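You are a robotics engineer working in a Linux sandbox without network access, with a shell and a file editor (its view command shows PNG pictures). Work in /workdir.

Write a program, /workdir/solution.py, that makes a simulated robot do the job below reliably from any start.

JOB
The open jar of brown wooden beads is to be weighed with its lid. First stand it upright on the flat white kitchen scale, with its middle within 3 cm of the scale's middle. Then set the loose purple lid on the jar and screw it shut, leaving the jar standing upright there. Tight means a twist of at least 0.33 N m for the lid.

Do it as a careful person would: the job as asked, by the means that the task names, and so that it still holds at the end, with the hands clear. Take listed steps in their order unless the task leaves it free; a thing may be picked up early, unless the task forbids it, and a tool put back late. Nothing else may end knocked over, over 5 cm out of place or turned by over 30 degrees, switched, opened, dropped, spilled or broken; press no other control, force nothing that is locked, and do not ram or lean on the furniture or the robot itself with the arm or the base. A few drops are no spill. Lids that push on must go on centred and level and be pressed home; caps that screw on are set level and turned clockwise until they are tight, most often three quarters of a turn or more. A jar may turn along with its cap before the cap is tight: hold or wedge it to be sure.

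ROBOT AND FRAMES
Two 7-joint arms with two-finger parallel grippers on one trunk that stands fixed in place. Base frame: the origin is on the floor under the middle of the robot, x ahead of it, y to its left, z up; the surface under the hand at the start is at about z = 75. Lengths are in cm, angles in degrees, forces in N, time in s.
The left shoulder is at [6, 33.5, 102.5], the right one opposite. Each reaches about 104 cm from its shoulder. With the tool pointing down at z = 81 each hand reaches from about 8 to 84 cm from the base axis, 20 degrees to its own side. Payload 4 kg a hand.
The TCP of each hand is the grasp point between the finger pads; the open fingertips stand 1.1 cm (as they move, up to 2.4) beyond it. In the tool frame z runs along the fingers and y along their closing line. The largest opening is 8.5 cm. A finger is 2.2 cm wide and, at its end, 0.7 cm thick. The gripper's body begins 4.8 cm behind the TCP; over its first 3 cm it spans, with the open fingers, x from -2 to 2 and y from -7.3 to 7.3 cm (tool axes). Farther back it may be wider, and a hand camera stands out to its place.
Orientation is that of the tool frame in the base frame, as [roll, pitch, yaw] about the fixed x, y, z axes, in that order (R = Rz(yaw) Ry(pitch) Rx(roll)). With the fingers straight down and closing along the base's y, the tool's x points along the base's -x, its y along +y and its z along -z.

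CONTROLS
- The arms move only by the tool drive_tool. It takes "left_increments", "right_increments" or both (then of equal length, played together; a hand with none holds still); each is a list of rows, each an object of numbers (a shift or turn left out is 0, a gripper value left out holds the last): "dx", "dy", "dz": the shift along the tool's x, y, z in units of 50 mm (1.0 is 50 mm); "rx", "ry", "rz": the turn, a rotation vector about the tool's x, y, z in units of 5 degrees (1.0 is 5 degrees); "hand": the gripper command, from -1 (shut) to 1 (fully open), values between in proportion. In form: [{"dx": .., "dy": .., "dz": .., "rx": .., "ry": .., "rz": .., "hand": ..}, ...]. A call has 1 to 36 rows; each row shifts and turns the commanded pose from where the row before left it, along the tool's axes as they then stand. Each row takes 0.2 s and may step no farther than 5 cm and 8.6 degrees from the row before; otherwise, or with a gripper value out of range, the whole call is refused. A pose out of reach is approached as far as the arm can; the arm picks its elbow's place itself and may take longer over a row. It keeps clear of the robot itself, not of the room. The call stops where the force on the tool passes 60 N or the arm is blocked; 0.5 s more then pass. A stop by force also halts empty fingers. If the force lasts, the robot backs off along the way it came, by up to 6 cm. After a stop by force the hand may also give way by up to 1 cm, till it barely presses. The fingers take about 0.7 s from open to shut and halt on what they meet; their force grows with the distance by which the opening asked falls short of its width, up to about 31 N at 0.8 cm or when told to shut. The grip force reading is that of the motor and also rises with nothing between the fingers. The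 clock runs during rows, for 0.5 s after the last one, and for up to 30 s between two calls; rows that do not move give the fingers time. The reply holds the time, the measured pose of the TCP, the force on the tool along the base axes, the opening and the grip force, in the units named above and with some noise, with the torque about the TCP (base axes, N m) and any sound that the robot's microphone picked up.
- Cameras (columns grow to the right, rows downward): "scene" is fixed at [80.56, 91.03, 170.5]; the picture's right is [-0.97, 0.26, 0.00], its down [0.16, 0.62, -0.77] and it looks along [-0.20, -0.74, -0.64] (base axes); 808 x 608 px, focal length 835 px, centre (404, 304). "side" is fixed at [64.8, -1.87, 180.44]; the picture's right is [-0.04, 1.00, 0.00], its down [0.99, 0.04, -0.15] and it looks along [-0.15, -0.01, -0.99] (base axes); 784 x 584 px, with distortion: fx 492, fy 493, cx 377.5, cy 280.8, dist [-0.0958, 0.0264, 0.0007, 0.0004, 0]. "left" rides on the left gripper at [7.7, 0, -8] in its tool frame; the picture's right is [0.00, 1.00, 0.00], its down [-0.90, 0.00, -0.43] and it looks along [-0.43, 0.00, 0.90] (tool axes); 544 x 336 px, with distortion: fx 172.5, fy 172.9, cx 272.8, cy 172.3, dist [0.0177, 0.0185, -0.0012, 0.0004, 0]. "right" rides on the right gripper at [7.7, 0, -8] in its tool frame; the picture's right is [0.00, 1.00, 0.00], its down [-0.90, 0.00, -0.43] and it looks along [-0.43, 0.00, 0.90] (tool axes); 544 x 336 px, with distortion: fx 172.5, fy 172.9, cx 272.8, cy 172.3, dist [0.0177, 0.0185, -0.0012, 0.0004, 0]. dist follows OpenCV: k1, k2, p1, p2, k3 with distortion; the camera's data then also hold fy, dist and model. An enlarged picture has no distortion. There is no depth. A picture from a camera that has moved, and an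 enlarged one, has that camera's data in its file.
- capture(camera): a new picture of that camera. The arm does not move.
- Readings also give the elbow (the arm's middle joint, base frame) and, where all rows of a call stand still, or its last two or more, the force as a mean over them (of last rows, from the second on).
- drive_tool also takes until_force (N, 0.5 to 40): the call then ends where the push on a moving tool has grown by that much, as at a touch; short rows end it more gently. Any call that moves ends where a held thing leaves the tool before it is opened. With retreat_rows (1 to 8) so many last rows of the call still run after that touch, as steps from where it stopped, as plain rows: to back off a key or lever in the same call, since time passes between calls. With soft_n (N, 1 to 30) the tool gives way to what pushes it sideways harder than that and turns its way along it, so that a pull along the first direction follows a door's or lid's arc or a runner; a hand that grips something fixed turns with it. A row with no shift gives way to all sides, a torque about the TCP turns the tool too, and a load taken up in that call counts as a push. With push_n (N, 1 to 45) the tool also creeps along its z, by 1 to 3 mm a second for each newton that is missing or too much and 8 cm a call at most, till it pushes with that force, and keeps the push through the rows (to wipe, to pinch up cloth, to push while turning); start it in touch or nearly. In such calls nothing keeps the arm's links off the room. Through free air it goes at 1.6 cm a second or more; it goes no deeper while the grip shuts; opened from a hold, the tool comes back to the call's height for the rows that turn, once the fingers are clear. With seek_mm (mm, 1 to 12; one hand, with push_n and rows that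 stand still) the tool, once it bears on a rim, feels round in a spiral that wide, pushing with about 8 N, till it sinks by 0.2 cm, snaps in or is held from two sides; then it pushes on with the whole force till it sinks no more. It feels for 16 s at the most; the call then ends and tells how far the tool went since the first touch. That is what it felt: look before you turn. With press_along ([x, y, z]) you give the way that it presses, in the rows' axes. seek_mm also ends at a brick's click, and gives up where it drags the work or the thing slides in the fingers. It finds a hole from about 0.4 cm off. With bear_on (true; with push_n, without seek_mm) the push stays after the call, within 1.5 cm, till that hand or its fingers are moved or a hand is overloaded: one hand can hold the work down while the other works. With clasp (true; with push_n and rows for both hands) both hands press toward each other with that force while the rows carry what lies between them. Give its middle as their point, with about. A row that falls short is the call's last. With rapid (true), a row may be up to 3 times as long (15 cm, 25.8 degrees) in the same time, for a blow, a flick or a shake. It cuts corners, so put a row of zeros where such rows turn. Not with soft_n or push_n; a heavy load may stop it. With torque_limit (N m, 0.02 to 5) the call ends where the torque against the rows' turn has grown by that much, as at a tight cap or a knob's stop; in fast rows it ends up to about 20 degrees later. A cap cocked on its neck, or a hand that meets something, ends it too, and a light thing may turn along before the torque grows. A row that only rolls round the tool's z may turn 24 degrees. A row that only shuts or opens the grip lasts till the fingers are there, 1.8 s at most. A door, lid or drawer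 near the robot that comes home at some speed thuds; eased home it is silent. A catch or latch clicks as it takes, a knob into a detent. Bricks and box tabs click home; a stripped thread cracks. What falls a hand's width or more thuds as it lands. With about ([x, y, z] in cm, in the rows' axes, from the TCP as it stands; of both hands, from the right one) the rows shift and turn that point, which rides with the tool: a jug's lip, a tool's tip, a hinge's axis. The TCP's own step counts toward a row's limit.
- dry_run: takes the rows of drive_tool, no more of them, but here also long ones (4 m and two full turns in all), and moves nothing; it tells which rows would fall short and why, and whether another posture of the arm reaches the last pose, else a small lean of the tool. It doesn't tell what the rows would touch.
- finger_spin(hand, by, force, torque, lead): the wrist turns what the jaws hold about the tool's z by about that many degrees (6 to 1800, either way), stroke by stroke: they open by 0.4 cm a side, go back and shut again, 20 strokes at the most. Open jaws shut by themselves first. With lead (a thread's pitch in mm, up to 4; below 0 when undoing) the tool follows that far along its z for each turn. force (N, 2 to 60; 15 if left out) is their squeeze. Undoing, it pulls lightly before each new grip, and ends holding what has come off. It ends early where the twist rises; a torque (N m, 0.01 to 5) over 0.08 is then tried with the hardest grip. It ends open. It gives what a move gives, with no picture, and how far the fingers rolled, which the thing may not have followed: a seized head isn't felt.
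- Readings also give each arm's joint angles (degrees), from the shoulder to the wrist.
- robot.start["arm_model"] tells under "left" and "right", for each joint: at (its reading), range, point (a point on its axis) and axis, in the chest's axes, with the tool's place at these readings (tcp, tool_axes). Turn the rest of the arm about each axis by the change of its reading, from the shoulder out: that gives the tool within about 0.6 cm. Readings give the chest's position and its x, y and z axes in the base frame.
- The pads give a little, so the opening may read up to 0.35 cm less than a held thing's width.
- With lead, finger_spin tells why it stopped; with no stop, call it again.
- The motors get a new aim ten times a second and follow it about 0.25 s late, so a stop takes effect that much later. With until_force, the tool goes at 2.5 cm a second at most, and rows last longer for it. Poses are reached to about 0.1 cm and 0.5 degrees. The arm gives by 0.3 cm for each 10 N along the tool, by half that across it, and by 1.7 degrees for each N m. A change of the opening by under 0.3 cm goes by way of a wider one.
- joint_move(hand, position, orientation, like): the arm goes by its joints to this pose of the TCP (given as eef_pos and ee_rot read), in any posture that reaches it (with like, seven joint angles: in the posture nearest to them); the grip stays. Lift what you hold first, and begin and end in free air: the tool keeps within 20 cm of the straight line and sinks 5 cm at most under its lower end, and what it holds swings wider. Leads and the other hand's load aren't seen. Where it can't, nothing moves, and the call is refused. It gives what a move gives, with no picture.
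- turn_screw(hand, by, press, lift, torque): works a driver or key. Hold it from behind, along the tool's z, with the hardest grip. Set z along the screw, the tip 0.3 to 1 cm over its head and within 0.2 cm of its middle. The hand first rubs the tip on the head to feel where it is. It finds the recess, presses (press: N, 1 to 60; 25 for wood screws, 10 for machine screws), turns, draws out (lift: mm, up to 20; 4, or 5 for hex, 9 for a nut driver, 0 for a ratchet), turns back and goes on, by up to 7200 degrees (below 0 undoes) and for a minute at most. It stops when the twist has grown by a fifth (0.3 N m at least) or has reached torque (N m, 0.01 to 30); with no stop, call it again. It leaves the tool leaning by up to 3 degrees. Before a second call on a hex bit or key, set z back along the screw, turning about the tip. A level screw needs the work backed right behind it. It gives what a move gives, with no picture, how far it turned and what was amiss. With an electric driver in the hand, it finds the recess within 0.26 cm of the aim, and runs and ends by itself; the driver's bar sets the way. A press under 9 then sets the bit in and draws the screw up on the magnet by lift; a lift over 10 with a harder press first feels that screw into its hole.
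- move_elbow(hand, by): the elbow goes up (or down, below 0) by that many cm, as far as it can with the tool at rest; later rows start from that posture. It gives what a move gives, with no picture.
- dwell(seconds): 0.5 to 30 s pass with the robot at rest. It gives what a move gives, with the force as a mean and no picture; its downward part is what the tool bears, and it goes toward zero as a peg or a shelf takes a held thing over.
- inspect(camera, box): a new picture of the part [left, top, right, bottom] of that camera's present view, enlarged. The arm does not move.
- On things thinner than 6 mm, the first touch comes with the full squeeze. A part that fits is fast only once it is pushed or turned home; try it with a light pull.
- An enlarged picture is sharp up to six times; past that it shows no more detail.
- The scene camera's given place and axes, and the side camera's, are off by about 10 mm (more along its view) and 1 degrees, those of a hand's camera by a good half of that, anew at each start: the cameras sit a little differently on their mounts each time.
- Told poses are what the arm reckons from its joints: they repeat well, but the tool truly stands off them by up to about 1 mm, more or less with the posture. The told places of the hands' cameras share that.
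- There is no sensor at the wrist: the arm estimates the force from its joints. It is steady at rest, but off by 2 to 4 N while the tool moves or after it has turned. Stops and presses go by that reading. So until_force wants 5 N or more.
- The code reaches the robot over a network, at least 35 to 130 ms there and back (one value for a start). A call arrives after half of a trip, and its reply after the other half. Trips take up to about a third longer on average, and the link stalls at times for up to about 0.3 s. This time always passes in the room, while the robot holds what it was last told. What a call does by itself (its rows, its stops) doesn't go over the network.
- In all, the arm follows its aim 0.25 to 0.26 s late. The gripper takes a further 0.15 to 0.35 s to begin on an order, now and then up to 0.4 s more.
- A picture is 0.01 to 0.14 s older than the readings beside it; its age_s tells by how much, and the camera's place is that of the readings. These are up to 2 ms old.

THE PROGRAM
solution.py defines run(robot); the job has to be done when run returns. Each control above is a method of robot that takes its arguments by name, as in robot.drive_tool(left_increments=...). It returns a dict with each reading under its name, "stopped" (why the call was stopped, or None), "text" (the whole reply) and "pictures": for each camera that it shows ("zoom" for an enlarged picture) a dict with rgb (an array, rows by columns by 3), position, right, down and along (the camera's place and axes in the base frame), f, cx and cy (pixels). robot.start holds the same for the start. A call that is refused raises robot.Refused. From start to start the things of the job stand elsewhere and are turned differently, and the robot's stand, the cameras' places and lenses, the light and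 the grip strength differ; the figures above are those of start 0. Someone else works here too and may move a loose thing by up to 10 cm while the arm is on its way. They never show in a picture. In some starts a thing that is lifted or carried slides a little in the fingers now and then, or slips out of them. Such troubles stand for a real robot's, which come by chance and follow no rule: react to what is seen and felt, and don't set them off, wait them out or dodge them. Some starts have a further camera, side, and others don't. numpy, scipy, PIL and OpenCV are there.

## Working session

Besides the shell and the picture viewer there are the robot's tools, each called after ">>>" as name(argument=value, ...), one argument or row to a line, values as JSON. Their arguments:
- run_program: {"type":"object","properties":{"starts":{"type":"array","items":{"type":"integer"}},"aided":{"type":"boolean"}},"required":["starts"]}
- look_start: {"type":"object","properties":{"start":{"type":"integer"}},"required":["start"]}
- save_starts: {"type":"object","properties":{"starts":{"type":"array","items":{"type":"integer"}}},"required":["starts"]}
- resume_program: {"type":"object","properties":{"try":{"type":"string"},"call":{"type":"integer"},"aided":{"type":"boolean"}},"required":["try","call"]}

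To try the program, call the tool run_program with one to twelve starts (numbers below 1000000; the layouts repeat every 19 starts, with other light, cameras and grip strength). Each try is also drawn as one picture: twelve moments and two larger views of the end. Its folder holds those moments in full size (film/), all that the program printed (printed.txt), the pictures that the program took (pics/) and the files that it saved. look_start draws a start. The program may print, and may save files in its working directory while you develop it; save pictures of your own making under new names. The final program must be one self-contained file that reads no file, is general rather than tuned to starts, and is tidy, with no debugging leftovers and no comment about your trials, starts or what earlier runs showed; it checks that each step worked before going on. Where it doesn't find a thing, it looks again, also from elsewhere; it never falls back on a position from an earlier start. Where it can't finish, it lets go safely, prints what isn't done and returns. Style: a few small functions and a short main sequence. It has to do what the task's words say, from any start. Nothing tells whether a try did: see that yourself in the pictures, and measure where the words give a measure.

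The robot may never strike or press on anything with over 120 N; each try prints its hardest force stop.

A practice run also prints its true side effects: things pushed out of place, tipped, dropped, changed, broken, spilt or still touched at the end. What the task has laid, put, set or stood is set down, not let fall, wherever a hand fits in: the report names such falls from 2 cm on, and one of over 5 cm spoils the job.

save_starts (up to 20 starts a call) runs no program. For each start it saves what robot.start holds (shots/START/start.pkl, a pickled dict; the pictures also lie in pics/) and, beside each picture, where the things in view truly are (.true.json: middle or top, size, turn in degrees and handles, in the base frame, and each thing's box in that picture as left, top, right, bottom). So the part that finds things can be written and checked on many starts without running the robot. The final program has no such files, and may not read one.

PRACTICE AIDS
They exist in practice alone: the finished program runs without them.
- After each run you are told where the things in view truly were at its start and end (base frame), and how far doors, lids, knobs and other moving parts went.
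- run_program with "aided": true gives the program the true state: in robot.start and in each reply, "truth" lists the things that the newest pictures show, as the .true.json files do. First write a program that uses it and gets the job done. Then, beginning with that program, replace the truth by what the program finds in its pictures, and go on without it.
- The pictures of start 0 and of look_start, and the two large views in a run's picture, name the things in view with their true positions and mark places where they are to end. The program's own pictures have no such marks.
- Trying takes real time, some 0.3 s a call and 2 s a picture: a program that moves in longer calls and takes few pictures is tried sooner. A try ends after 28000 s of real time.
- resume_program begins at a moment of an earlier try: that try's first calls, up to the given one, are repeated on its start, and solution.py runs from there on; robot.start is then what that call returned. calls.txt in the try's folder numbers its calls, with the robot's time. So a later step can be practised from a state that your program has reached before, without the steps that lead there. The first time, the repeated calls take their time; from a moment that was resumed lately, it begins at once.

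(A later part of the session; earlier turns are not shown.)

View /workdir/pics/v.png

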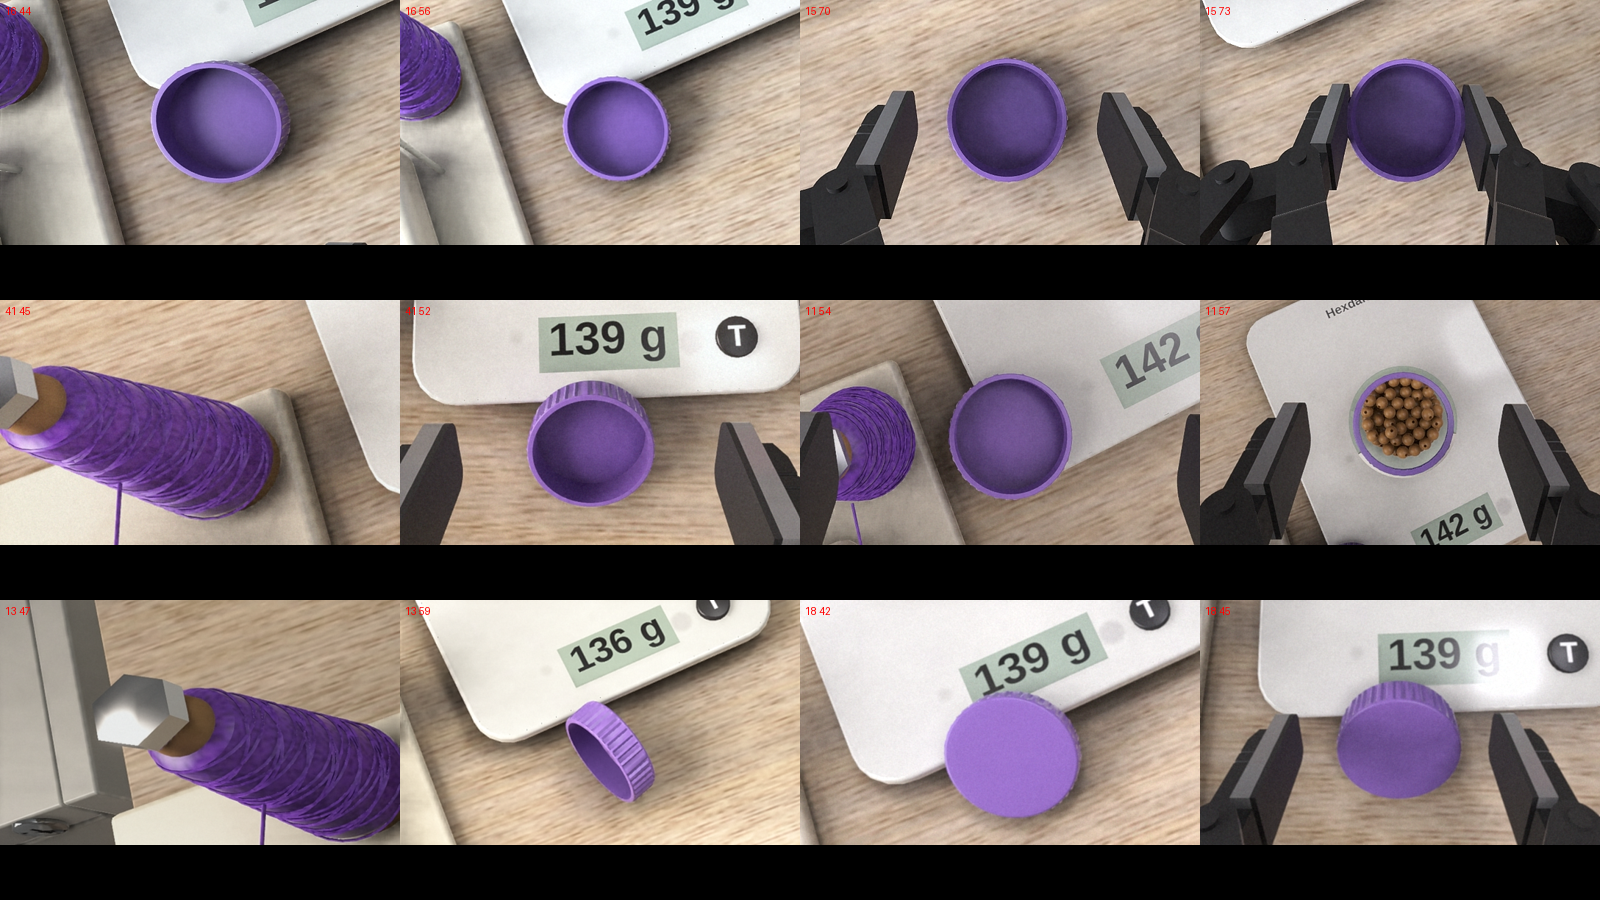

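```bash
cd /workdir && cat dev/build.sh && sed -n 1,400p dev/main.py
```

```text
#!/bin/bash
cd /workdir
if [ "$1" = final ]; then grep -v '# DEBUG' dev/main.py > solution.py; else cat dev/main.py dev/trace.py $2 > solution.py; fi
python3 -c "import ast;ast.parse(open('solution.py').read())" && wc -l solution.py
"""Stand the open bead jar on the kitchen scale, then screw its lid on.

The right hand carries and steadies the jar; the left hand watches the scale and works the lid.
Lengths are in cm, angles in degrees and twists in N m, all in the base frame unless named otherwise.
"""
from collections import namedtuple

import cv2
import numpy as np
from scipy.optimize import least_squares
from scipy.spatial.transform import Rotation

Picture = namedtuple('Picture', 'rgb position frame focal middle bend')
Round = namedtuple('Round', 'name radius thick top hollow')
Seen = namedtuple('Seen', 'centre axis quality picture')
Grip = namedtuple('Grip', 'centre axis')
Scale = namedtuple('Scale', 'centre yaw score')

UP = np.array([0.0, 0.0, 1.0])
TABLE_Z = 75.0
BENCH = np.array([[15.0, -70.0], [110.0, 50.0]])
CELL = 0.25

# A round thing is placed by the middle of its upper face. The clear jar is known by its purple neck ring.
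LID = Round('lid', radius=2.55, thick=1.5, top=1.5, hollow=False)
JAR = Round('jar', radius=2.55, thick=0.12, top=7.87, hollow=True)
SHUT_JAR = Round('shut jar', radius=2.55, thick=1.9, top=9.65, hollow=False)
# Heights of the lid's top over the ring: lying on the rim, and at the most when it has gone over the neck.
ON_RIM, OVER_NECK = 2.85, 2.45
SCALE_HALF, SCALE_THICK = np.array([11.0, 8.5]), 1.8

OPEN = 8.5
WRIST_TO_TCP, STRETCH = 31.0, (36.0, 71.5)
SHOULDERS = {'left': np.array([6.0, 33.5, 102.5]), 'right': np.array([6.0, -33.5, 102.5])}
POSTURES = {'left': [10, 10, 0, 100, 0, 30, 0], 'right': [-20, 45, 0, 120, 110, -80, 0]}
JAR_AZIMUTH, CARRY_LEAN, HOLD_LEAN = 65, 65, 80
LID_AZIMUTH, LID_LEAN = -22, 35
LOOKOUTS = ((42, 15, 108), (62, 10, 108), (40, -5, 110), (42, 36, 108))
GIVE_PER_TWIST = 1.7
SNUG, TIGHT, HOME = 0.25, 0.42, 0.68


class Setback(Exception):
    """A step did not work out."""


# ---------------------------------------------------------------- geometry

def heading(azimuth):
    return np.array([np.cos(np.radians(azimuth)), np.sin(np.radians(azimuth)), 0.0])


def hand_axes(azimuth, lean):
    """Tool axes with the fingers toward azimuth, lean off straight down, and the camera uppermost."""
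    z = heading(azimuth) * np.sin(np.radians(lean)) - UP * np.cos(np.radians(lean))
    y = heading(azimuth - 90)
    return np.column_stack([np.cross(y, z), y, z])


def apart(a, b):
    """Level distance between two points."""
    return np.linalg.norm(a[:2] - b[:2])


def at_height(point, height):
    return np.array([point[0], point[1], height])


def tilt(axis):
    return np.degrees(np.arccos(min(axis[2], 1.0)))


def around(point, half):
    return point[:2] + np.array([[-half], [half]])


def circle(radius, count):
    angles = np.arange(count) * 2 * np.pi / count
    return radius * np.column_stack([np.cos(angles), np.sin(angles), np.zeros(count)])


def off_scale(scale, point):
    """How far a point lies outside the scale's outline; below 0 inside it."""
    local = [(point - scale.centre) @ heading(scale.yaw + turn) for turn in (0, 90)]
    return max(np.abs(local) - SCALE_HALF)


# ---------------------------------------------------------------- pictures

def as_picture(data):
    frame = np.column_stack([data['right'], data['down'], data['along']])
    return Picture(data['rgb'], np.array(data['position']), frame, np.array([data['f'], data.get('fy', data['f'])]),
                   np.array([data['cx'], data['cy']]), data.get('dist', (0, 0))[:2])


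def remounted(picture, error):
    """The picture with its camera shifted by error[:3] and turned by error[3:], in its own axes."""
    return picture._replace(position=picture.position + picture.frame @ error[:3],
                            frame=picture.frame @ Rotation.from_rotvec(error[3:]).as_matrix())


def project(picture, points):
    local = (points - picture.position) @ picture.frame
    flat = local[..., :2] / np.maximum(local[..., 2:], 1e-3)
    square = np.minimum((flat ** 2).sum(-1, keepdims=True), 4.0)
    return picture.middle + picture.focal * flat * (1 + picture.bend[0] * square + picture.bend[1] * square ** 2)


def pixels_per_cm(picture, point):
    return picture.focal[0] / max((point - picture.position) @ picture.frame[:, 2], 1.0)


def sample(image, pixels):
    pixels = np.clip(pixels, -1e4, 1e4).astype(np.float32)
    return cv2.remap(image, pixels[..., 0], pixels[..., 1], cv2.INTER_LINEAR, borderValue=np.nan)


def plan_view(picture, image, height, area):
    """The image as it lies on a level plane, with the place of each cell."""
    xs, ys = (np.arange(low, high, CELL) for low, high in area.T)
    places = np.stack(np.meshgrid(xs, ys, [height], indexing='ij'), -1)[:, :, 0]
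    return places, sample(image, project(picture, places))


def shifted(plan, offset):
    move = np.float32([[1, 0, -offset[1] / CELL], [0, 1, -offset[0] / CELL]])
    return cv2.warpAffine(plan, move, plan.shape[::-1], borderValue=np.nan)


def purple(picture):
    rgb = cv2.GaussianBlur(picture.rgb.astype(np.float32), (0, 0), 0.8)
    return (rgb[..., 2] - rgb[..., 1]) / (rgb.mean(-1) + 40)


def spot_round(picture, shape, height, area, count):
    """The likeliest places of a purple disc or ring at that height."""
    places, plan = plan_view(picture, purple(picture), height - shape.thick / 2, area)
    contrast = []
    for way in circle(1, 16):
        if shape.hollow:
            band = np.maximum.reduce([shifted(plan, way * radius) for radius in (2.15, 2.4, 2.65)])
            contrast.append(band - np.maximum(shifted(plan, way * 1.3), shifted(plan, way * 3.5)))
        else:
            contrast.append(np.minimum(plan, shifted(plan, way * 1.7)) - shifted(plan, way * 4.0))
    score = np.sort(np.nan_to_num(contrast), axis=0)[2:9].mean(0)
    score = cv2.GaussianBlur(score, (0, 0), 0.5 if shape.hollow else 2.0)
    found = []
    while len(found) < count and score.max() > 0.02:
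        best = places[np.unravel_index(score.argmax(), score.shape)]
        found.append(at_height(best, height))
        score[np.linalg.norm(places - best, axis=-1) < 4] = 0
    return found


def silhouette(picture, shape, place, normals):
    """The outermost pixel along each normal, for a shape at place = (centre, tilt about x and y)."""
    rim = circle(shape.radius, 120)
    body = Rotation.from_rotvec([*place[3:], 0]).apply(np.vstack([rim, rim - shape.thick * UP]))
    pixels = project(picture, place[:3] + body)
    return pixels[np.argmax(normals @ pixels.T, axis=1)]


def fit_round(picture, shape, centre, free_tilt):
    """Fit the shape to the purple outline; quality is the share of the outline that agrees."""
    tint, normals, zoom = purple(picture), circle(1, 90)[:, :2], pixels_per_cm(picture, centre)
    place = np.array([*centre, 0.0, 0.0])
    for reach in (0.7, 0.35, 0.2, 0.2):
        steps = np.arange(-reach * zoom - 2, reach * zoom + 2, 0.5)
        outline = silhouette(picture, shape, place, normals)
        profile = sample(tint, outline[:, None] + steps[:, None] * normals[:, None])
        fall = np.nan_to_num(profile[:, :-6] - profile[:, 6:])
        near_peak = np.abs(np.arange(fall.shape[1]) - fall.argmax(1)[:, None]) <= 4
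        weight = np.maximum(fall, 0) ** 2 * near_peak + 1e-12
        edge = (outline * normals).sum(1) + weight @ steps[3:-3] / weight.sum(1)
        clear = fall.max(1) > 0.04

        def misfit(trial):
            gaps = ((silhouette(picture, shape, trial, normals) * normals).sum(1) - edge) / zoom
            return np.r_[gaps * clear, trial[3:] * (0.05 if free_tilt else 50)]

        place = least_squares(misfit, place, loss='cauchy', f_scale=reach / 8, max_nfev=40).x
    quality = np.mean(clear & (np.abs(misfit(place)[:-2]) < 0.03 + 0.7 / zoom))
    if not shape.hollow:
        quality *= np.mean(sample(tint, project(picture, place[:3] + circle(0.9, 12)[None])) > 0.05)
    return Seen(place[:3], Rotation.from_rotvec([*place[3:], 0]).apply(UP), quality, picture)


def spot_scale(picture, area):
    """The best match for a rectangle of the scale's size that is whiter than its surroundings."""
    blue = cv2.GaussianBlur(picture.rgb[..., 2].astype(np.float32), (0, 0), 0.7)
    places, plan = plan_view(picture, np.log(blue + 20), TABLE_Z + SCALE_THICK, area)
    matches = []
    for yaw in range(0, 180, 3):
        sides = []
        for side in range(4):
            normal, tangent = heading(yaw + 90 * side), heading(yaw + 90 * side + 90)
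            out, half = np.roll(SCALE_HALF, side)
            step = np.clip(np.nan_to_num(shifted(plan, -0.6 * normal) - shifted(plan, 0.6 * normal)) / 0.15, -1, 1)
            sides.append(np.mean([shifted(step, normal * out + tangent * along)
                                  for along in np.linspace(2 - half, half - 2, 7)], 0))
        sides = np.nan_to_num(sides)
        score = cv2.GaussianBlur(0.75 * sides.mean(0) + 0.25 * sides.min(0), (0, 0), 1.5)
        matches.append(Scale(places[np.unravel_index(score.argmax(), score.shape)], yaw, score.max()))
    return max(matches, key=lambda match: match.score)


# ---------------------------------------------------------------- the robot

class Camera:
    """A camera, with its present view and the mounting error that has been measured for it."""

    def __init__(self, robot, name):
        self.robot, self.name = robot, name
        self.view = as_picture(robot.start['pictures'][name])
        self.error = np.zeros(6)

    def capture(self):
        return remounted(as_picture(self.robot.capture(camera=self.name)['pictures'][self.name]), self.error)

    def look(self, shape, guess, sinks=(0,), free_tilt=False):
        """Measure a round thing near guess, or that much lower, in an enlarged picture; None if it isn't there."""
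        middle, half = project(self.view, guess), max(24, 5 * pixels_per_cm(self.view, guess))
        size = np.array(self.view.rgb.shape[1::-1])
        if np.any(middle < 0) or np.any(middle > size):
            return None
        box = np.clip([middle - half, middle + half], 0, size).astype(int).ravel().tolist()
        reply = self.robot.inspect(camera=self.name, box=box)
        picture = remounted(as_picture(reply['pictures']['zoom']), self.error)
        fits = [fit_round(picture, shape, centre, free_tilt) for sink in sinks
                for centre in spot_round(picture, shape, guess[2] - sink, around(guess, 8), 1)]
        trace_look(self, shape, guess, fits, reply, picture)  # DEBUG
        fits = [fit for fit in fits if fit.quality > 0.5 and tilt(fit.axis) < 35
                and -2.5 < guess[2] - fit.centre[2] < max(sinks) + 2.5]
        return max(fits, key=lambda fit: fit.quality - tilt(fit.axis) / 100, default=None)


class Hand:
    """An arm with its gripper and camera, as of the latest reading."""

    def __init__(self, robot, side):
        self.robot, self.side, self.camera = robot, side, Camera(robot, side)
        self.gripping = False
        self.read(robot.start)
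        view = self.camera.view
        self.mount = (view.position - self.position) @ self.axes, self.axes.T @ view.frame

    def read(self, reply):
        self.position = np.array(reply[self.side + '_eef_pos'])
        self.axes = Rotation.from_euler('xyz', reply[self.side + '_ee_rot'], degrees=True).as_matrix()
        self.azimuth = np.degrees(np.arctan2(self.axes[0, 1], -self.axes[1, 1]))
        self.width = reply[self.side + '_gripper_width']

    def follow(self, reply):
        self.read(reply)
        self.camera.view = self.camera.view._replace(position=self.position + self.axes @ self.mount[0],
                                                     frame=self.axes @ self.mount[1])
        trace_move(self, reply)  # DEBUG
        return reply

    def drive(self, rows, **options):
        return self.follow(self.robot.drive_tool(**{self.side + '_increments': rows}, **options))

    def glide(self, position, axes, step, turn, **options):
        """One straight call from the present pose to the given one, in rows of at most step cm and turn degrees."""
        spin = Rotation.from_matrix(self.axes.T @ axes).as_rotvec(degrees=True)
        shift = (position - self.position) @ self.axes
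        count = int(np.clip(np.ceil(max(np.linalg.norm(shift) / step, np.linalg.norm(spin) / turn)), 1, 35))
        rows = []
        for row in range(count):
            along = Rotation.from_rotvec(-spin * row / count, degrees=True).apply(shift)
            rows.append(dict(zip(('dx', 'dy', 'dz', 'rx', 'ry', 'rz'), (np.r_[along, spin] / count / 5).tolist())))
        return self.drive(rows + [{'dx': 0.0}], **options)

    def move(self, position, axes=None, step=3.0, within=0.4):
        """Go through free air to a pose, and correct until it is met."""
        axes = self.axes if axes is None else axes
        for _ in range(4):
            stopped = self.glide(position, axes, step, 7.0)['stopped']
            miss = np.linalg.norm(position - self.position)
            if stopped or miss < within:
                break
        if stopped or miss > 1.0:
            raise Setback(f'the {self.side} hand did not get to its place: {stopped or "out of reach"}')

    def rise(self, height):
        if self.position[2] < height - 1:
            self.move(at_height(self.position, height), step=1.5)

    def swing(self, position, axes):
        """Go by the joints, well over the table, into the posture that this hand works in."""
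        self.rise(TABLE_Z + 23)
        angles = Rotation.from_matrix(axes).as_euler('xyz', degrees=True)
        self.follow(self.robot.joint_move(hand=self.side, position=list(map(float, position)),
                                          orientation=angles.tolist(), like=POSTURES[self.side]))

    def lower(self, depth, step=0.15):
        """Sink by up to depth, ending at a touch; tells whether it touched."""
        return bool(self.glide(self.position - depth * UP, self.axes, step, 1.0, until_force=5)['stopped'])

    def grip(self, width):
        self.drive([{'hand': 2 * width / OPEN - 1}])
        self.gripping = width == 0

    def workable(self, position, lean, azimuths):
        """Those azimuths at which the arm is neither too folded nor too stretched at that place."""
        wrists = [position - WRIST_TO_TCP * hand_axes(azimuth, lean)[:, 2] for azimuth in azimuths]
        stretches = np.linalg.norm(wrists - SHOULDERS[self.side], axis=1)
        found = [azimuth for azimuth, stretch in zip(azimuths, stretches) if STRETCH[0] < stretch < STRETCH[1]]
        if not found:
            raise Setback(f'the place is out of the {self.side} hand\'s reach')
        return found

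    def calibrate(self, jar, views):
        """Measure how the camera sits on its mount from views of the standing jar; gives the ring as each sees it."""
        sightings = []
        for azimuth, lean, back, up in views:
            self.move(jar - back * heading(azimuth) + up * UP, hand_axes(azimuth, lean))
            seen = self.camera.look(JAR, jar)
            if not seen:
                raise Setback('the jar is not where it was')
            sightings.append((seen.picture, (seen.centre - seen.picture.position) @ seen.picture.frame))

        def misfit(unknown):
            pictures = [(remounted(picture, unknown[:6]), local) for picture, local in sightings]
            gaps = [picture.position + picture.frame @ local - unknown[6:] for picture, local in pictures]
            return np.r_[np.ravel(gaps), 0.1 * unknown[:3], 5 * unknown[3:6]]

        solved = least_squares(misfit, np.r_[np.zeros(6), jar])
        trace('calibration', solved.x[:3], np.degrees(solved.x[3:6]), solved.x[6:], solved.fun[:-6])  # DEBUG
        if np.abs(solved.fun[:-6]).max() > 0.3 or np.linalg.norm(solved.x[:3]) > 2.0:
            raise Setback('the views of the jar do not agree')
        self.camera.error = self.camera.error + solved.x[:6]
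        return solved.x[6:] + solved.fun[:-6].reshape(-1, 3)

    def held(self, seen):
        """A thing's place and axis in the tool frame; a tilt within the noise of the fit counts as none."""
        return Grip((seen.centre - self.position) @ self.axes, (seen.axis if tilt(seen.axis) > 6 else UP) @ self.axes)

    def place_of(self, grip):
        return self.position + self.axes @ grip.centre


def upright_pose(grip, centre, axes):
    """The pose nearest to axes that holds the gripped thing upright at centre."""
    axes = Rotation.from_rotvec(np.cross(axes @ grip.axis, UP)).as_matrix() @ axes
    return centre - axes @ grip.centre, axes


class Cell:
    """The two hands, all cameras, and what is known of the things."""

    def __init__(self, robot):
        self.left, self.right = Hand(robot, 'left'), Hand(robot, 'right')
        self.fixed = [Camera(robot, name) for name in ('side', 'scene') if name in robot.start['pictures']]
        self.jar = self.lid = self.scale = self.parallax = None
        self.jar_stands, self.turned, self.lid_tight = False, 0.0, False

    def views(self, hand):
        """Pictures to search in: the hand's own, the other cameras', then the left hand's from elsewhere."""
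        other = self.left if hand is self.right else self.right
        for camera in (hand.camera, other.camera, *self.fixed):
            yield camera, camera.capture()
        for lookout in LOOKOUTS:
            self.left.swing(lookout, hand_axes(LID_AZIMUTH, LID_LEAN))
            yield self.left.camera, self.left.camera.capture()

    def find(self, hand, shape):
        """The centre of the jar's ring or of the lid, wherever on the table or the scale it stands."""
        for camera, picture in self.views(hand):
            for guess in spot_round(picture, shape, TABLE_Z + SCALE_THICK / 2 + shape.top, BENCH, 3):
                seen = camera.look(shape, guess)
                if seen and seen.quality > 0.7:
                    return seen.centre
        raise Setback(f'the {shape.name} is nowhere to be seen')

    def find_scale(self):
        """See where the scale is now; a partly hidden one counts if it has not moved."""
        if self.scale:
            scale = spot_scale(self.left.camera.capture(), around(self.scale.centre, 26))
            trace('scale near', scale)  # DEBUG
            if scale.score > 0.62 or (scale.score > 0.4 and apart(scale.centre, self.scale.centre) < 1.5):
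                self.scale = scale
                return scale.centre
        for _, picture in self.views(self.left):
            scale = spot_scale(picture, BENCH)
            trace('scale', scale)  # DEBUG
            if scale.score > 0.62:
                self.scale = scale
                return scale.centre
        raise Setback('the scale is nowhere to be seen')

    def watch_scale(self):
        self.left.swing(self.scale.centre + [-19, 9, 28], hand_axes(LID_AZIMUTH, LID_LEAN))
        return self.find_scale()

    def close_in(self, hand, shape, centre, path):
        """Follow the poses path(centre) to a thing, looking at each; back out and aim anew if it has moved."""
        for _ in range(4):
            passed = []
            for stage in range(len(path(centre))):
```

```bash
cd /workdir && sed -n 400,800p dev/main.py
```

```text
            for stage in range(len(path(centre))):
                passed.append(path(centre)[stage])
                hand.move(*passed[-1], step=1.5 if stage else 3.0)
                seen = hand.camera.look(shape, centre)
                if not seen or apart(seen.centre, centre) > (1.2 if stage else 3.0):
                    break
                centre = seen.centre
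            else:
                return centre
            print(f'The {shape.name} is not where it was; looking again.')
            for pose in passed[-2::-1]:
                hand.move(*pose)
            centre = self.find(hand, shape)
        raise Setback(f'the {shape.name} could not be approached')


# ---------------------------------------------------------------- the jar

def jar_azimuth(right, jar, lean):
    """The azimuth nearest to the usual one from which the right hand can take the jar."""
    return right.workable(jar - 3 * UP, lean, [*range(JAR_AZIMUTH, 130, 5), 60, 55, 50])[0]


def jar_path(cell, jar, lean, height):
    """Poses from above and behind the jar to a grip at that height on its side."""
    azimuth = jar_azimuth(cell.right, jar, lean)
    axes = hand_axes(azimuth, lean)
    grasp = at_height(jar, TABLE_Z + SCALE_THICK * (off_scale(cell.scale, jar) < 0) + height) - 0.7 * axes[:, 2]
    return [(grasp - 12 * heading(azimuth) + 12 * UP, axes), (grasp - 7 * axes[:, 2], axes), (grasp, axes)]


def grasp_jar(cell, shape, lean, height):
    right = cell.right
    centre = cell.close_in(right, shape, cell.jar + (shape.top - JAR.top) * UP,
                           lambda centre: jar_path(cell, centre, lean, height))
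    right.grip(0)
    seen = right.camera.look(shape, centre)
    if not seen or not 5.5 < right.width < 6.4:
        raise Setback('the jar is not in the hand')
    return seen


def carry_jar(right, grip, goal, on_table):
    """Carry the jar upright to goal in short legs, regaining the height first if it slides in the fingers."""
    for _ in range(40):
        place = right.place_of(grip)
        if np.linalg.norm(goal - place) < 0.5:
            return grip
        way = goal - place if goal[2] - place[2] < 0.4 else (goal[2] - place[2]) * UP
        stop = place + way / np.ceil(np.linalg.norm(way) / 4)
        axes = hand_axes(jar_azimuth(right, stop, CARRY_LEAN), CARRY_LEAN)
        right.move(*upright_pose(grip, stop, axes), step=1.2, within=1.0)
        seen = right.camera.look(JAR, stop, sinks=(0, 1.5, 3), free_tilt=True)
        if not seen or right.width < 4.0:
            raise Setback('the jar slipped out of the fingers')
        grip = right.held(seen)
        if seen.centre[2] < on_table + 0.6:
            right.move(*upright_pose(grip, at_height(seen.centre, on_table + 0.8), right.axes), step=0.5, within=1.0)
            raise Setback('the jar slid down onto the table')
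    raise Setback('the jar keeps sliding in the fingers')


def survey_jar(cell):
    """Bring the right hand round to the jar, and measure its camera there."""
    right = cell.right
    azimuths = right.workable(cell.jar + 10 * UP, 40, range(50, 125, 5))
    first, last = azimuths[0], min(azimuths[-1], azimuths[0] + 45)
    right.swing(cell.jar - 4 * heading(last) + 20 * UP, hand_axes(last, 40))
    views = ((last, 40, 4, 18), (last, 40, 2, 8), (first, 40, 2, 8), (jar_azimuth(right, cell.jar, 55), 55, 6, 8))
    cell.jar = right.calibrate(cell.jar, views).mean(0)


def move_jar(cell):
    """Carry the jar low over the table, and in along the fingers' way, to the scale's middle; set it down there."""
    right = cell.right
    if not right.camera.error.any():
        survey_jar(cell)
    seen = grasp_jar(cell, JAR, CARRY_LEAN, 4.0)
    on_table = seen.centre[2] - SCALE_THICK * (off_scale(cell.scale, seen.centre) < 0)
    height = on_table + SCALE_THICK + 1.0
    grip = carry_jar(right, right.held(seen), at_height(seen.centre, height), on_table)
    for _ in range(6):
        middle, jar = cell.find_scale(), right.place_of(grip)
        seen = cell.left.camera.look(JAR, jar) if apart(jar, middle) < 19 else None
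        way = at_height(middle - (seen.centre if seen else jar), 0)
        if np.linalg.norm(way) < 0.7:
            break
        if np.linalg.norm(way) > 19:
            way -= 16 * heading(JAR_AZIMUTH)
        grip = carry_jar(right, grip, at_height(jar + way, height), on_table)
    if not right.lower(2.2):
        raise Setback('the jar did not come to rest on the scale')
    cell.jar = right.place_of(grip)
    release_jar(right)


def release_jar(right):
    right.grip(OPEN)
    right.move(right.position - 8 * right.axes[:, 2], step=1.5)
    right.move(right.position - 10 * heading(right.azimuth) + 9 * UP)


def stand_jar(cell):
    """Stand the jar in the middle of the scale, and check that with the left hand's measured camera."""
    left = cell.left
    cell.jar = cell.find(cell.right, JAR)
    if cell.lid is None:
        cell.lid = cell.find(left, LID)
    cell.find_scale()
    if apart(cell.watch_scale(), cell.jar) > 1.5:
        move_jar(cell)
    seen = left.camera.look(JAR, cell.jar)
    if not seen or apart(seen.centre, cell.find_scale()) > 2.2:
        raise Setback('the jar does not stand in the middle of the scale')
    print(f'The jar stands {apart(seen.centre, cell.scale.centre):.1f} cm from the middle of the scale.')
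    last = last_azimuth(left, seen.centre + 6 * UP)
    *_, from_beside, from_above = left.calibrate(seen.centre, (
        (LID_AZIMUTH, LID_LEAN, 7, 16), (LID_AZIMUTH, 55, 5, 6), (last, LID_LEAN, 1, 6),
        ((LID_AZIMUTH + last) / 2, LID_LEAN, 1, 6), (LID_AZIMUTH, LID_LEAN, 8, 5.6), (LID_AZIMUTH, LID_LEAN, 0.4, 4)))
    cell.jar, cell.parallax, cell.jar_stands = from_above, from_above - from_beside, True
    trace('parallax', cell.parallax)  # DEBUG


# ---------------------------------------------------------------- the lid

def last_azimuth(left, position):
    """How far clockwise the left hand can turn at that place."""
    return left.workable(position, LID_LEAN, range(LID_AZIMUTH - 10, -72, -2))[-1]


def lid_pose(lid, azimuth=LID_AZIMUTH):
    """The pose in which the shut fingers' lowest corners stand just over the lid's lower edge."""
    axes = hand_axes(azimuth, LID_LEAN)
    return lid - (LID.thick - 0.2) * UP - 0.2 * heading(azimuth) - axes @ [-1.1, 0, 2.14], axes


def lid_path(cell, lid):
    """Poses straight down to the lid, turned so that the hand keeps clear of the jar and the scale's edge."""
    def room(azimuth):
        across, back = heading(azimuth + 90), -heading(azimuth)
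        fingers = [lid - 4.5 * across, lid + 4.5 * across]
        body = [lid + 3.5 * back + side * across for side in (-7.3, 0, 7.3)] + [lid + 9 * back]
        edge = [off_scale(cell.scale, finger) for finger in fingers if off_scale(cell.scale, lid) > 0]
        return min(2.0, *edge, *(apart(part, cell.jar) - 3.5 for part in fingers + body))

    position, axes = lid_pose(lid, max(LID_AZIMUTH + np.array([0, 12, -12, 24, -24, -36, -48, -60, -72]), key=room))
    return [(position + up * UP, axes) for up in (14, 6, 1.8)]


def lid_on_jar(cell):
    """The lid's centre if it lies on the jar, as seen from above with open fingers."""
    position, axes = lid_pose(cell.jar + ON_RIM * UP)
    cell.left.grip(7.0)
    cell.left.move(position + 2.5 * UP, axes)
    seen = cell.left.camera.look(LID, cell.jar + ON_RIM * UP)
    return seen.centre if seen else None


def shut_on_lid(left, lid):
    left.grip(0)
    seen = left.camera.look(LID, lid)
    if not seen or not 4.7 < left.width < 5.4:
        raise Setback('the lid is not in the hand')
    return left.held(seen)


def pick_lid(cell):
    """Take the lid from where it lies; a light touch of the fingertips beside it gives the height."""
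    left = cell.left
    left.rise(TABLE_Z + 19)
    cell.lid = cell.close_in(left, LID, cell.lid, lambda centre: lid_path(cell, centre))
    position, axes = lid_pose(cell.lid, left.azimuth)
    left.move(position + 1.2 * UP, axes, within=0.15)
    if not left.lower(2.6) or left.position[2] > position[2] + 0.45:
        raise Setback('the fingers did not get down beside the lid')
    trace('touch', left.position - position)  # DEBUG
    left.move(left.position + 0.6 * UP, within=0.15)
    return shut_on_lid(left, cell.lid)


def carry_lid(left, grip, goal, azimuth=LID_AZIMUTH):
    """Bring the lid level to goal, and see how it then lies in the fingers."""
    left.move(*upright_pose(grip, goal, hand_axes(azimuth, LID_LEAN)), step=1.2)
    seen = left.camera.look(LID, left.place_of(grip))
    if not seen or left.width < 4.7:
        raise Setback('the lid slipped out of the fingers')
    trace('grip', left.held(seen).centre)  # DEBUG
    return grip._replace(centre=left.held(seen).centre)


def beside_jar(cell):
    """Where the lid waits so that the left camera sees the jar's ring past it."""
    return cell.jar + (ON_RIM + 1.5) * UP - 7.5 * heading(LID_AZIMUTH)


def bring_lid(cell, grip):
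    """Carry the lid low over the table as far as the scale, then up and beside the jar."""
    left, goal = cell.left, beside_jar(cell)
    place = left.place_of(grip) + 1.5 * UP
    free = off_scale(cell.scale, place) - 6.0
    stops = [place, place + free * at_height(goal - place, 0) / apart(goal, place)] if free > 2 else [place]
    if place[2] < goal[2] - 0.5:
        stops.append(at_height(stops[-1], goal[2]))
    for stop in stops:
        grip = carry_lid(left, grip, stop, left.azimuth)
    return carry_lid(left, grip, goal)


def hold_jar(cell, shape):
    seen = grasp_jar(cell, shape, HOLD_LEAN, 5.0)
    if apart(seen.centre, cell.jar) > 1.5:
        cell.jar_stands = False
        raise Setback('the jar has been moved')


def set_lid(cell, grip):
    """Steady the jar with the right hand and lower the lid over its neck, aiming anew if it lands on the rim."""
    left = cell.left
    grip = bring_lid(cell, grip)
    hold_jar(cell, JAR)
    for nudge in (*np.zeros((2, 3)), *circle(-0.08, 5)):
        ring = left.camera.look(JAR, cell.jar)
        if not ring:
            raise Setback('the jar went out of sight')
        cell.jar, cell.turned = ring.centre + cell.parallax, 0.0
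        aim = cell.jar + nudge + ON_RIM * UP
        grip = carry_lid(left, grip, aim + 1.3 * UP)
        for clearance in (0.9, 0.6, 0.35):
            left.glide(*upright_pose(grip, aim + clearance * UP, hand_axes(LID_AZIMUTH, LID_LEAN)), 0.15, 1.0)
            trace('before lowering', left.place_of(grip) - cell.jar)  # DEBUG
        left.lower(2.0, step=0.1)
        seen = left.camera.look(LID, left.place_of(grip))
        if not seen:
            raise Setback('the lid slipped out of the fingers')
        trace('gap', seen.centre - cell.jar, left.place_of(grip) - cell.jar)  # DEBUG
        if seen.centre[2] - cell.jar[2] < OVER_NECK:
            return seen.centre
        print('The lid did not go over the neck; aiming again.')
        grip = bring_lid(cell, grip)
    raise Setback('the lid does not go over the neck')


def regrip_lid(cell, lid, azimuth):
    """Let the lid settle, take it again at that azimuth, and give its centre and the unloaded right hand's azimuth."""
    left, right = cell.left, cell.right
    left.grip(6.3)
    left.move(*lid_pose(lid, azimuth), within=0.12)
    right.follow(right.robot.dwell(seconds=0.5))
    left.grip(0)
    if not 4.7 < left.width < 5.4:
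        raise Setback('the lid is not in the hand')
    return right.azimuth


def turn_lid(cell, angle):
    """Turn the held lid clockwise about the jar's axis."""
    left, turn = cell.left, Rotation.from_euler('z', -angle, degrees=True).as_matrix()
    reply = left.glide(cell.jar + turn @ (left.position - cell.jar), turn @ left.axes, 1.0, 3.0)
    if reply['stopped']:
        raise Setback(f'the lid cannot be turned: {reply["stopped"]}')
    cell.right.follow(reply)
    cell.turned += angle
    cell.reply = reply  # DEBUG


def screw_lid(cell, lid):
    """Turn the lid stroke by stroke until it is home; the twist shows in how far the steadying hand gives."""
    left = cell.left
    last, twist, past_tight = last_azimuth(left, lid_pose(lid)[0]), 0.0, 0.0
    for _ in range(20):
        unloaded = regrip_lid(cell, at_height(cell.jar, lid[2] - 0.3 * min(cell.turned / 270, 1)), LID_AZIMUTH)
        while left.azimuth - 2 > last:
            angle = min(7.0 if twist < SNUG else 1.5, left.azimuth - last)
            turn_lid(cell, angle)
            twist = (unloaded - cell.right.azimuth) / GIVE_PER_TWIST
            trace('turned %.0f twist %.2f' % (cell.turned, twist), cell.reply['left_ft_torque'][2], cell.reply['right_ft_torque'][2], cell.reply['right_contact_force'])  # DEBUG
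            past_tight = past_tight + angle if twist > TIGHT else 0.0
            if twist > HOME or past_tight > 14:
                return twist
    raise Setback('the lid does not get tight')


def close_jar(cell):
    left = cell.left
    lid = lid_on_jar(cell)
    if lid is None:
        lid = set_lid(cell, pick_lid(cell))
    elif lid[2] - cell.jar[2] > OVER_NECK:
        left.move(*lid_pose(lid), within=0.15)
        lid = set_lid(cell, shut_on_lid(left, lid))
    else:
        hold_jar(cell, SHUT_JAR)
    twist = screw_lid(cell, lid)
    print(f'The lid stopped after {cell.turned:.0f} degrees, at {twist:.2f} N m.')
    cell.lid_tight = True


# ---------------------------------------------------------------- the job

def lid_engaged(cell):
    """Whether the left hand stands where it holds a lid that has gone over the neck."""
    highest = lid_pose(cell.jar + OVER_NECK * UP)[0]
    return apart(cell.left.position, highest) < 2.0 and cell.left.position[2] < highest[2] + 0.2


def clear_hands(cell):
    """Put down whatever is held in the air, let go, and draw both hands back."""
    left, right = cell.left, cell.right
    if left.gripping and left.width > 4.0 and not lid_engaged(cell):
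        rest, lifted = lid_pose(cell.lid)[0], left.position + 1.5 * UP
        for stop in (lifted, at_height(rest, lifted[2]), rest + 1.5 * UP):
            left.move(stop, step=1.2)
        left.lower(3.0)
    if left.position[2] < TABLE_Z + 20:
        left.grip(7.0)
        left.rise(TABLE_Z + 21)
    if right.gripping and not cell.jar_stands:
        right.lower(4.5)
    if right.gripping or right.position[2] < TABLE_Z + 12:
        release_jar(right)


def check_result(cell):
    middle = cell.watch_scale()
    seen = cell.left.camera.look(SHUT_JAR, cell.jar + (SHUT_JAR.top - JAR.top) * UP)
    trace('end', seen and seen.centre - cell.jar)  # DEBUG
    if not seen or apart(seen.centre, middle) > 3.0:
        raise Setback('the shut jar is not seen in the middle of the scale')
    print(f'Done: the shut jar stands {apart(seen.centre, middle):.1f} cm from the middle of the scale.')


def attempt(step, cell):
    """Tell whether the step went through."""
    try:
        step(cell)
    except (Setback, cell.left.robot.Refused) as problem:
        print(f'Setback: {problem}.')
        return False
    return True


def do_rest(cell):
    if not cell.jar_stands:
        stand_jar(cell)
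    if not cell.lid_tight:
        close_jar(cell)
    clear_hands(cell)
    check_result(cell)


def run(robot):
    cell = Cell(robot)
    for _ in range(12):
        if attempt(do_rest, cell):
            return
        attempt(clear_hands, cell)
    steps = {'standing the jar on the scale': cell.jar_stands, 'screwing the lid shut': cell.lid_tight,
             'the final check': False}
    print('Not done: ' + ', '.join(step for step, done in steps.items() if not done) + '.')
```

```bash
cd /workdir && cat dev/trace.py dev/inj_lid.py dev/inj_jar.py dev/sum.sh dev/looks.py; ls runs
```

```text
import pickle as _pickle
np.set_printoptions(precision=2, suppress=True, linewidth=200)
_count = [0]
_log = open('trace.txt', 'w', buffering=1)
_say = print
def print(*a):
    _say(*a, file=_log)
    if not str(a[0]).startswith('   '): _say(*a)
def trace(*a):
    print('   #', *[tuple(np.round(np.asarray(v, float), 2) if not isinstance(v, Picture) else '' for v in x) if isinstance(x, tuple) else x for x in a])
def trace_move(hand, reply):
    s = hand.side
    extra = [l for l in reply['text'].split('\n') if not l.startswith(('left', 'right', 'chest', 'clock'))]
    print('      t%.0f %s' % (reply['clock'], s[0]), hand.position, 'az %.1f lean %.1f' % (hand.azimuth, tilt(-hand.axes[:, 2])), 'w', hand.width, reply[s + '_grasp_force'], 'F', reply[s + '_contact_force'], 'q', [round(a) for a in reply[s + '_joint angles']], reply['stopped'] or '', ' '.join(extra)[:200])
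def trace_look(camera, shape, guess, fits, reply, picture):
    _count[0] += 1
    true = [t for t in reply.get('truth') or [] if t['name'] == ('lid' if shape.name == 'lid' else 'bead jar')]
    tc = np.array([*true[0]['centre'][:2], true[0]['foot_top_z'][0] + shape.top]) if true else None
    print('    look%d' % _count[0], camera.name, shape.name, 'guess', guess, '->', ' | '.join('%s q%.2f tilt %.1f' % (f.centre, f.quality, tilt(f.axis)) for f in fits), '' if tc is None else 'TRUE %s tilt %s' % (tc, true[0]['tilt']))
    _pickle.dump(dict(pic=reply['pictures']['zoom'], error=camera.error, camera=camera.name, shape=tuple(shape), guess=guess, true=tc, fits=[(f.centre, f.axis, f.quality) for f in fits]), open('look_%03d.pkl' % _count[0], 'wb'))

# practice only: let the lid go somewhere on its way to the jar
_drive = Hand.drive
_state = {'way': 0.0}
def _inj_drive(self, rows, **options):
    if self.side == 'left' and self.gripping and not _state.get('done') and not options and len(rows) > 2:
        for i, row in enumerate(rows[:-1]):
            _state['way'] += np.linalg.norm([row.get(k, 0) for k in ('dx', 'dy', 'dz')]) * 5
            if _state['way'] > _state['at']:
                _state['done'] = True
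                print('INJECT at %.1f, row %d of %d' % (_state['way'], i, len(rows)), self.position)
                rows = [dict(r) for r in rows]
                rows[max(i - 2, 0)]['hand'] = 2 * 5.45 / OPEN - 1
                _drive(self, rows[:i + 2])
                return _drive(self, [{'hand': -1}]) | {'stopped': 'injected'}
    return _drive(self, rows, **options)
Hand.drive = _inj_drive
_run = run
def run(robot):
    _state['at'] = np.random.default_rng(int(robot.start['pictures']['left']['rgb'].sum())).uniform(14, 38)
    _run(robot)
def screw_lid(cell, lid):
    cell.left.grip(6.3)
    return 0.0
def check_result(cell):
    pass

# practice only: let the jar go for a moment near the scale's edge
_drive = Hand.drive
_state = {}
def _inj_drive(self, rows, **options):
    cell = _state.get('cell')
    if self.side == 'right' and self.gripping and cell and not _state.get('done') and not options and len(rows) > 2 and self.position[2] > 81.5:
        pos = self.position + 0.7 * heading(self.azimuth)
        for i, row in enumerate(rows[:-1]):
            pos = pos + self.axes @ np.array([row.get(k, 0) for k in ('dx', 'dy', 'dz')]) * 5
            if off_scale(cell.scale, pos) < _state['at']:
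                _state['done'] = True
                print('INJECT at %.1f (wanted %.1f), row %d of %d' % (off_scale(cell.scale, pos), _state['at'], i, len(rows)))
                _drive(self, rows[:i + 1] + [{'dx': 0.0}])
                _drive(self, [{'hand': 2 * 6.3 / OPEN - 1}, {'hand': -1}])
                return _drive(self, rows[i + 1:])
    return _drive(self, rows, **options)
Hand.drive = _inj_drive
def do_rest(cell):
    if 'cell' not in _state:
        _state['at'] = np.random.default_rng(int(cell.left.camera.view.rgb.sum())).uniform(0.3, 5.0)
    _state['cell'] = cell
    Hand._cal = getattr(Hand, '_cal', Hand.calibrate)
    Hand.calibrate = lambda self, jar, views: Hand._cal(self, jar, views) if self.side == 'right' else [jar, jar]
    stand_jar(cell)
#!/bin/bash
for d in /workdir/runs/$1_*; do echo "== $(basename $d)"; grep -E '^[A-Z]|calibration|parallax|touch \[|# gap|# end' $d/trace.txt | cut -c1-${2:-150}; done
"""python3 dev/looks.py runs/XXX 5 12 13 ... -> pics/v.png with the fitted outlines"""
import sys,pickle; sys.path.insert(0,'/workdir/dev')
from main import *
from PIL import Image
d=sys.argv[1]; ns=[int(a) for a in sys.argv[2:]]
c=3; W=Image.new('RGB',(544*c,336*((len(ns)+c-1)//c)))
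for i,n in enumerate(ns):
    L=pickle.load(open(f'{d}/look_{n:03d}.pkl','rb')); pic=remounted(as_picture(L['pic']),L['error']); sh=Round(*L['shape'])
    im=np.ascontiguousarray(pic.rgb.copy())
    if L['fits']:
        ce,ax,q=max(L['fits'],key=lambda f:f[2])
        rv=np.cross(UP,ax); rv=rv/max(1e-9,np.linalg.norm(rv))*np.arccos(min(1,ax[2]))
        for p in silhouette(pic,sh,np.r_[ce,rv[:2]],circle(1,30)[:,:2]): cv2.circle(im,(int(round(p[0])),int(round(p[1]))),1,(0,255,0),-1)
    cv2.putText(im,'%d %s'%(n,L['camera']),(5,20),0,.6,(255,0,0),2)
    im=Image.fromarray(im); im.thumbnail((544,336)); W.paste(im,((i%c)*544,(i//c)*336))
W.save('/workdir/pics/v.png')
002_start0
003_start0
004_start0
005_start0
006_start0
007_start0
009_start1
010_start0
010_start12
010_start2
010_start3
010_start6
010_start7
011_start0
012_start0
013_start12
013_start3
013_start4
013_start6
014_start10
014_start11
014_start13
014_start14
014_start15
014_start16
014_start17
014_start18
014_start5
014_start8
014_start9
015_start14
015_start39
015_start40
015_start41
015_start42
015_start43
015_start44
015_start45
015_start46
015_start47
015_start48
015_start49
016_start1
016_start11
016_start13
016_start16
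016_start17
016_start2
016_start6
016_start8
017_start1
017_start11
017_start13
017_start15
017_start16
017_start17
017_start18
017_start2
017_start41
017_start8
```

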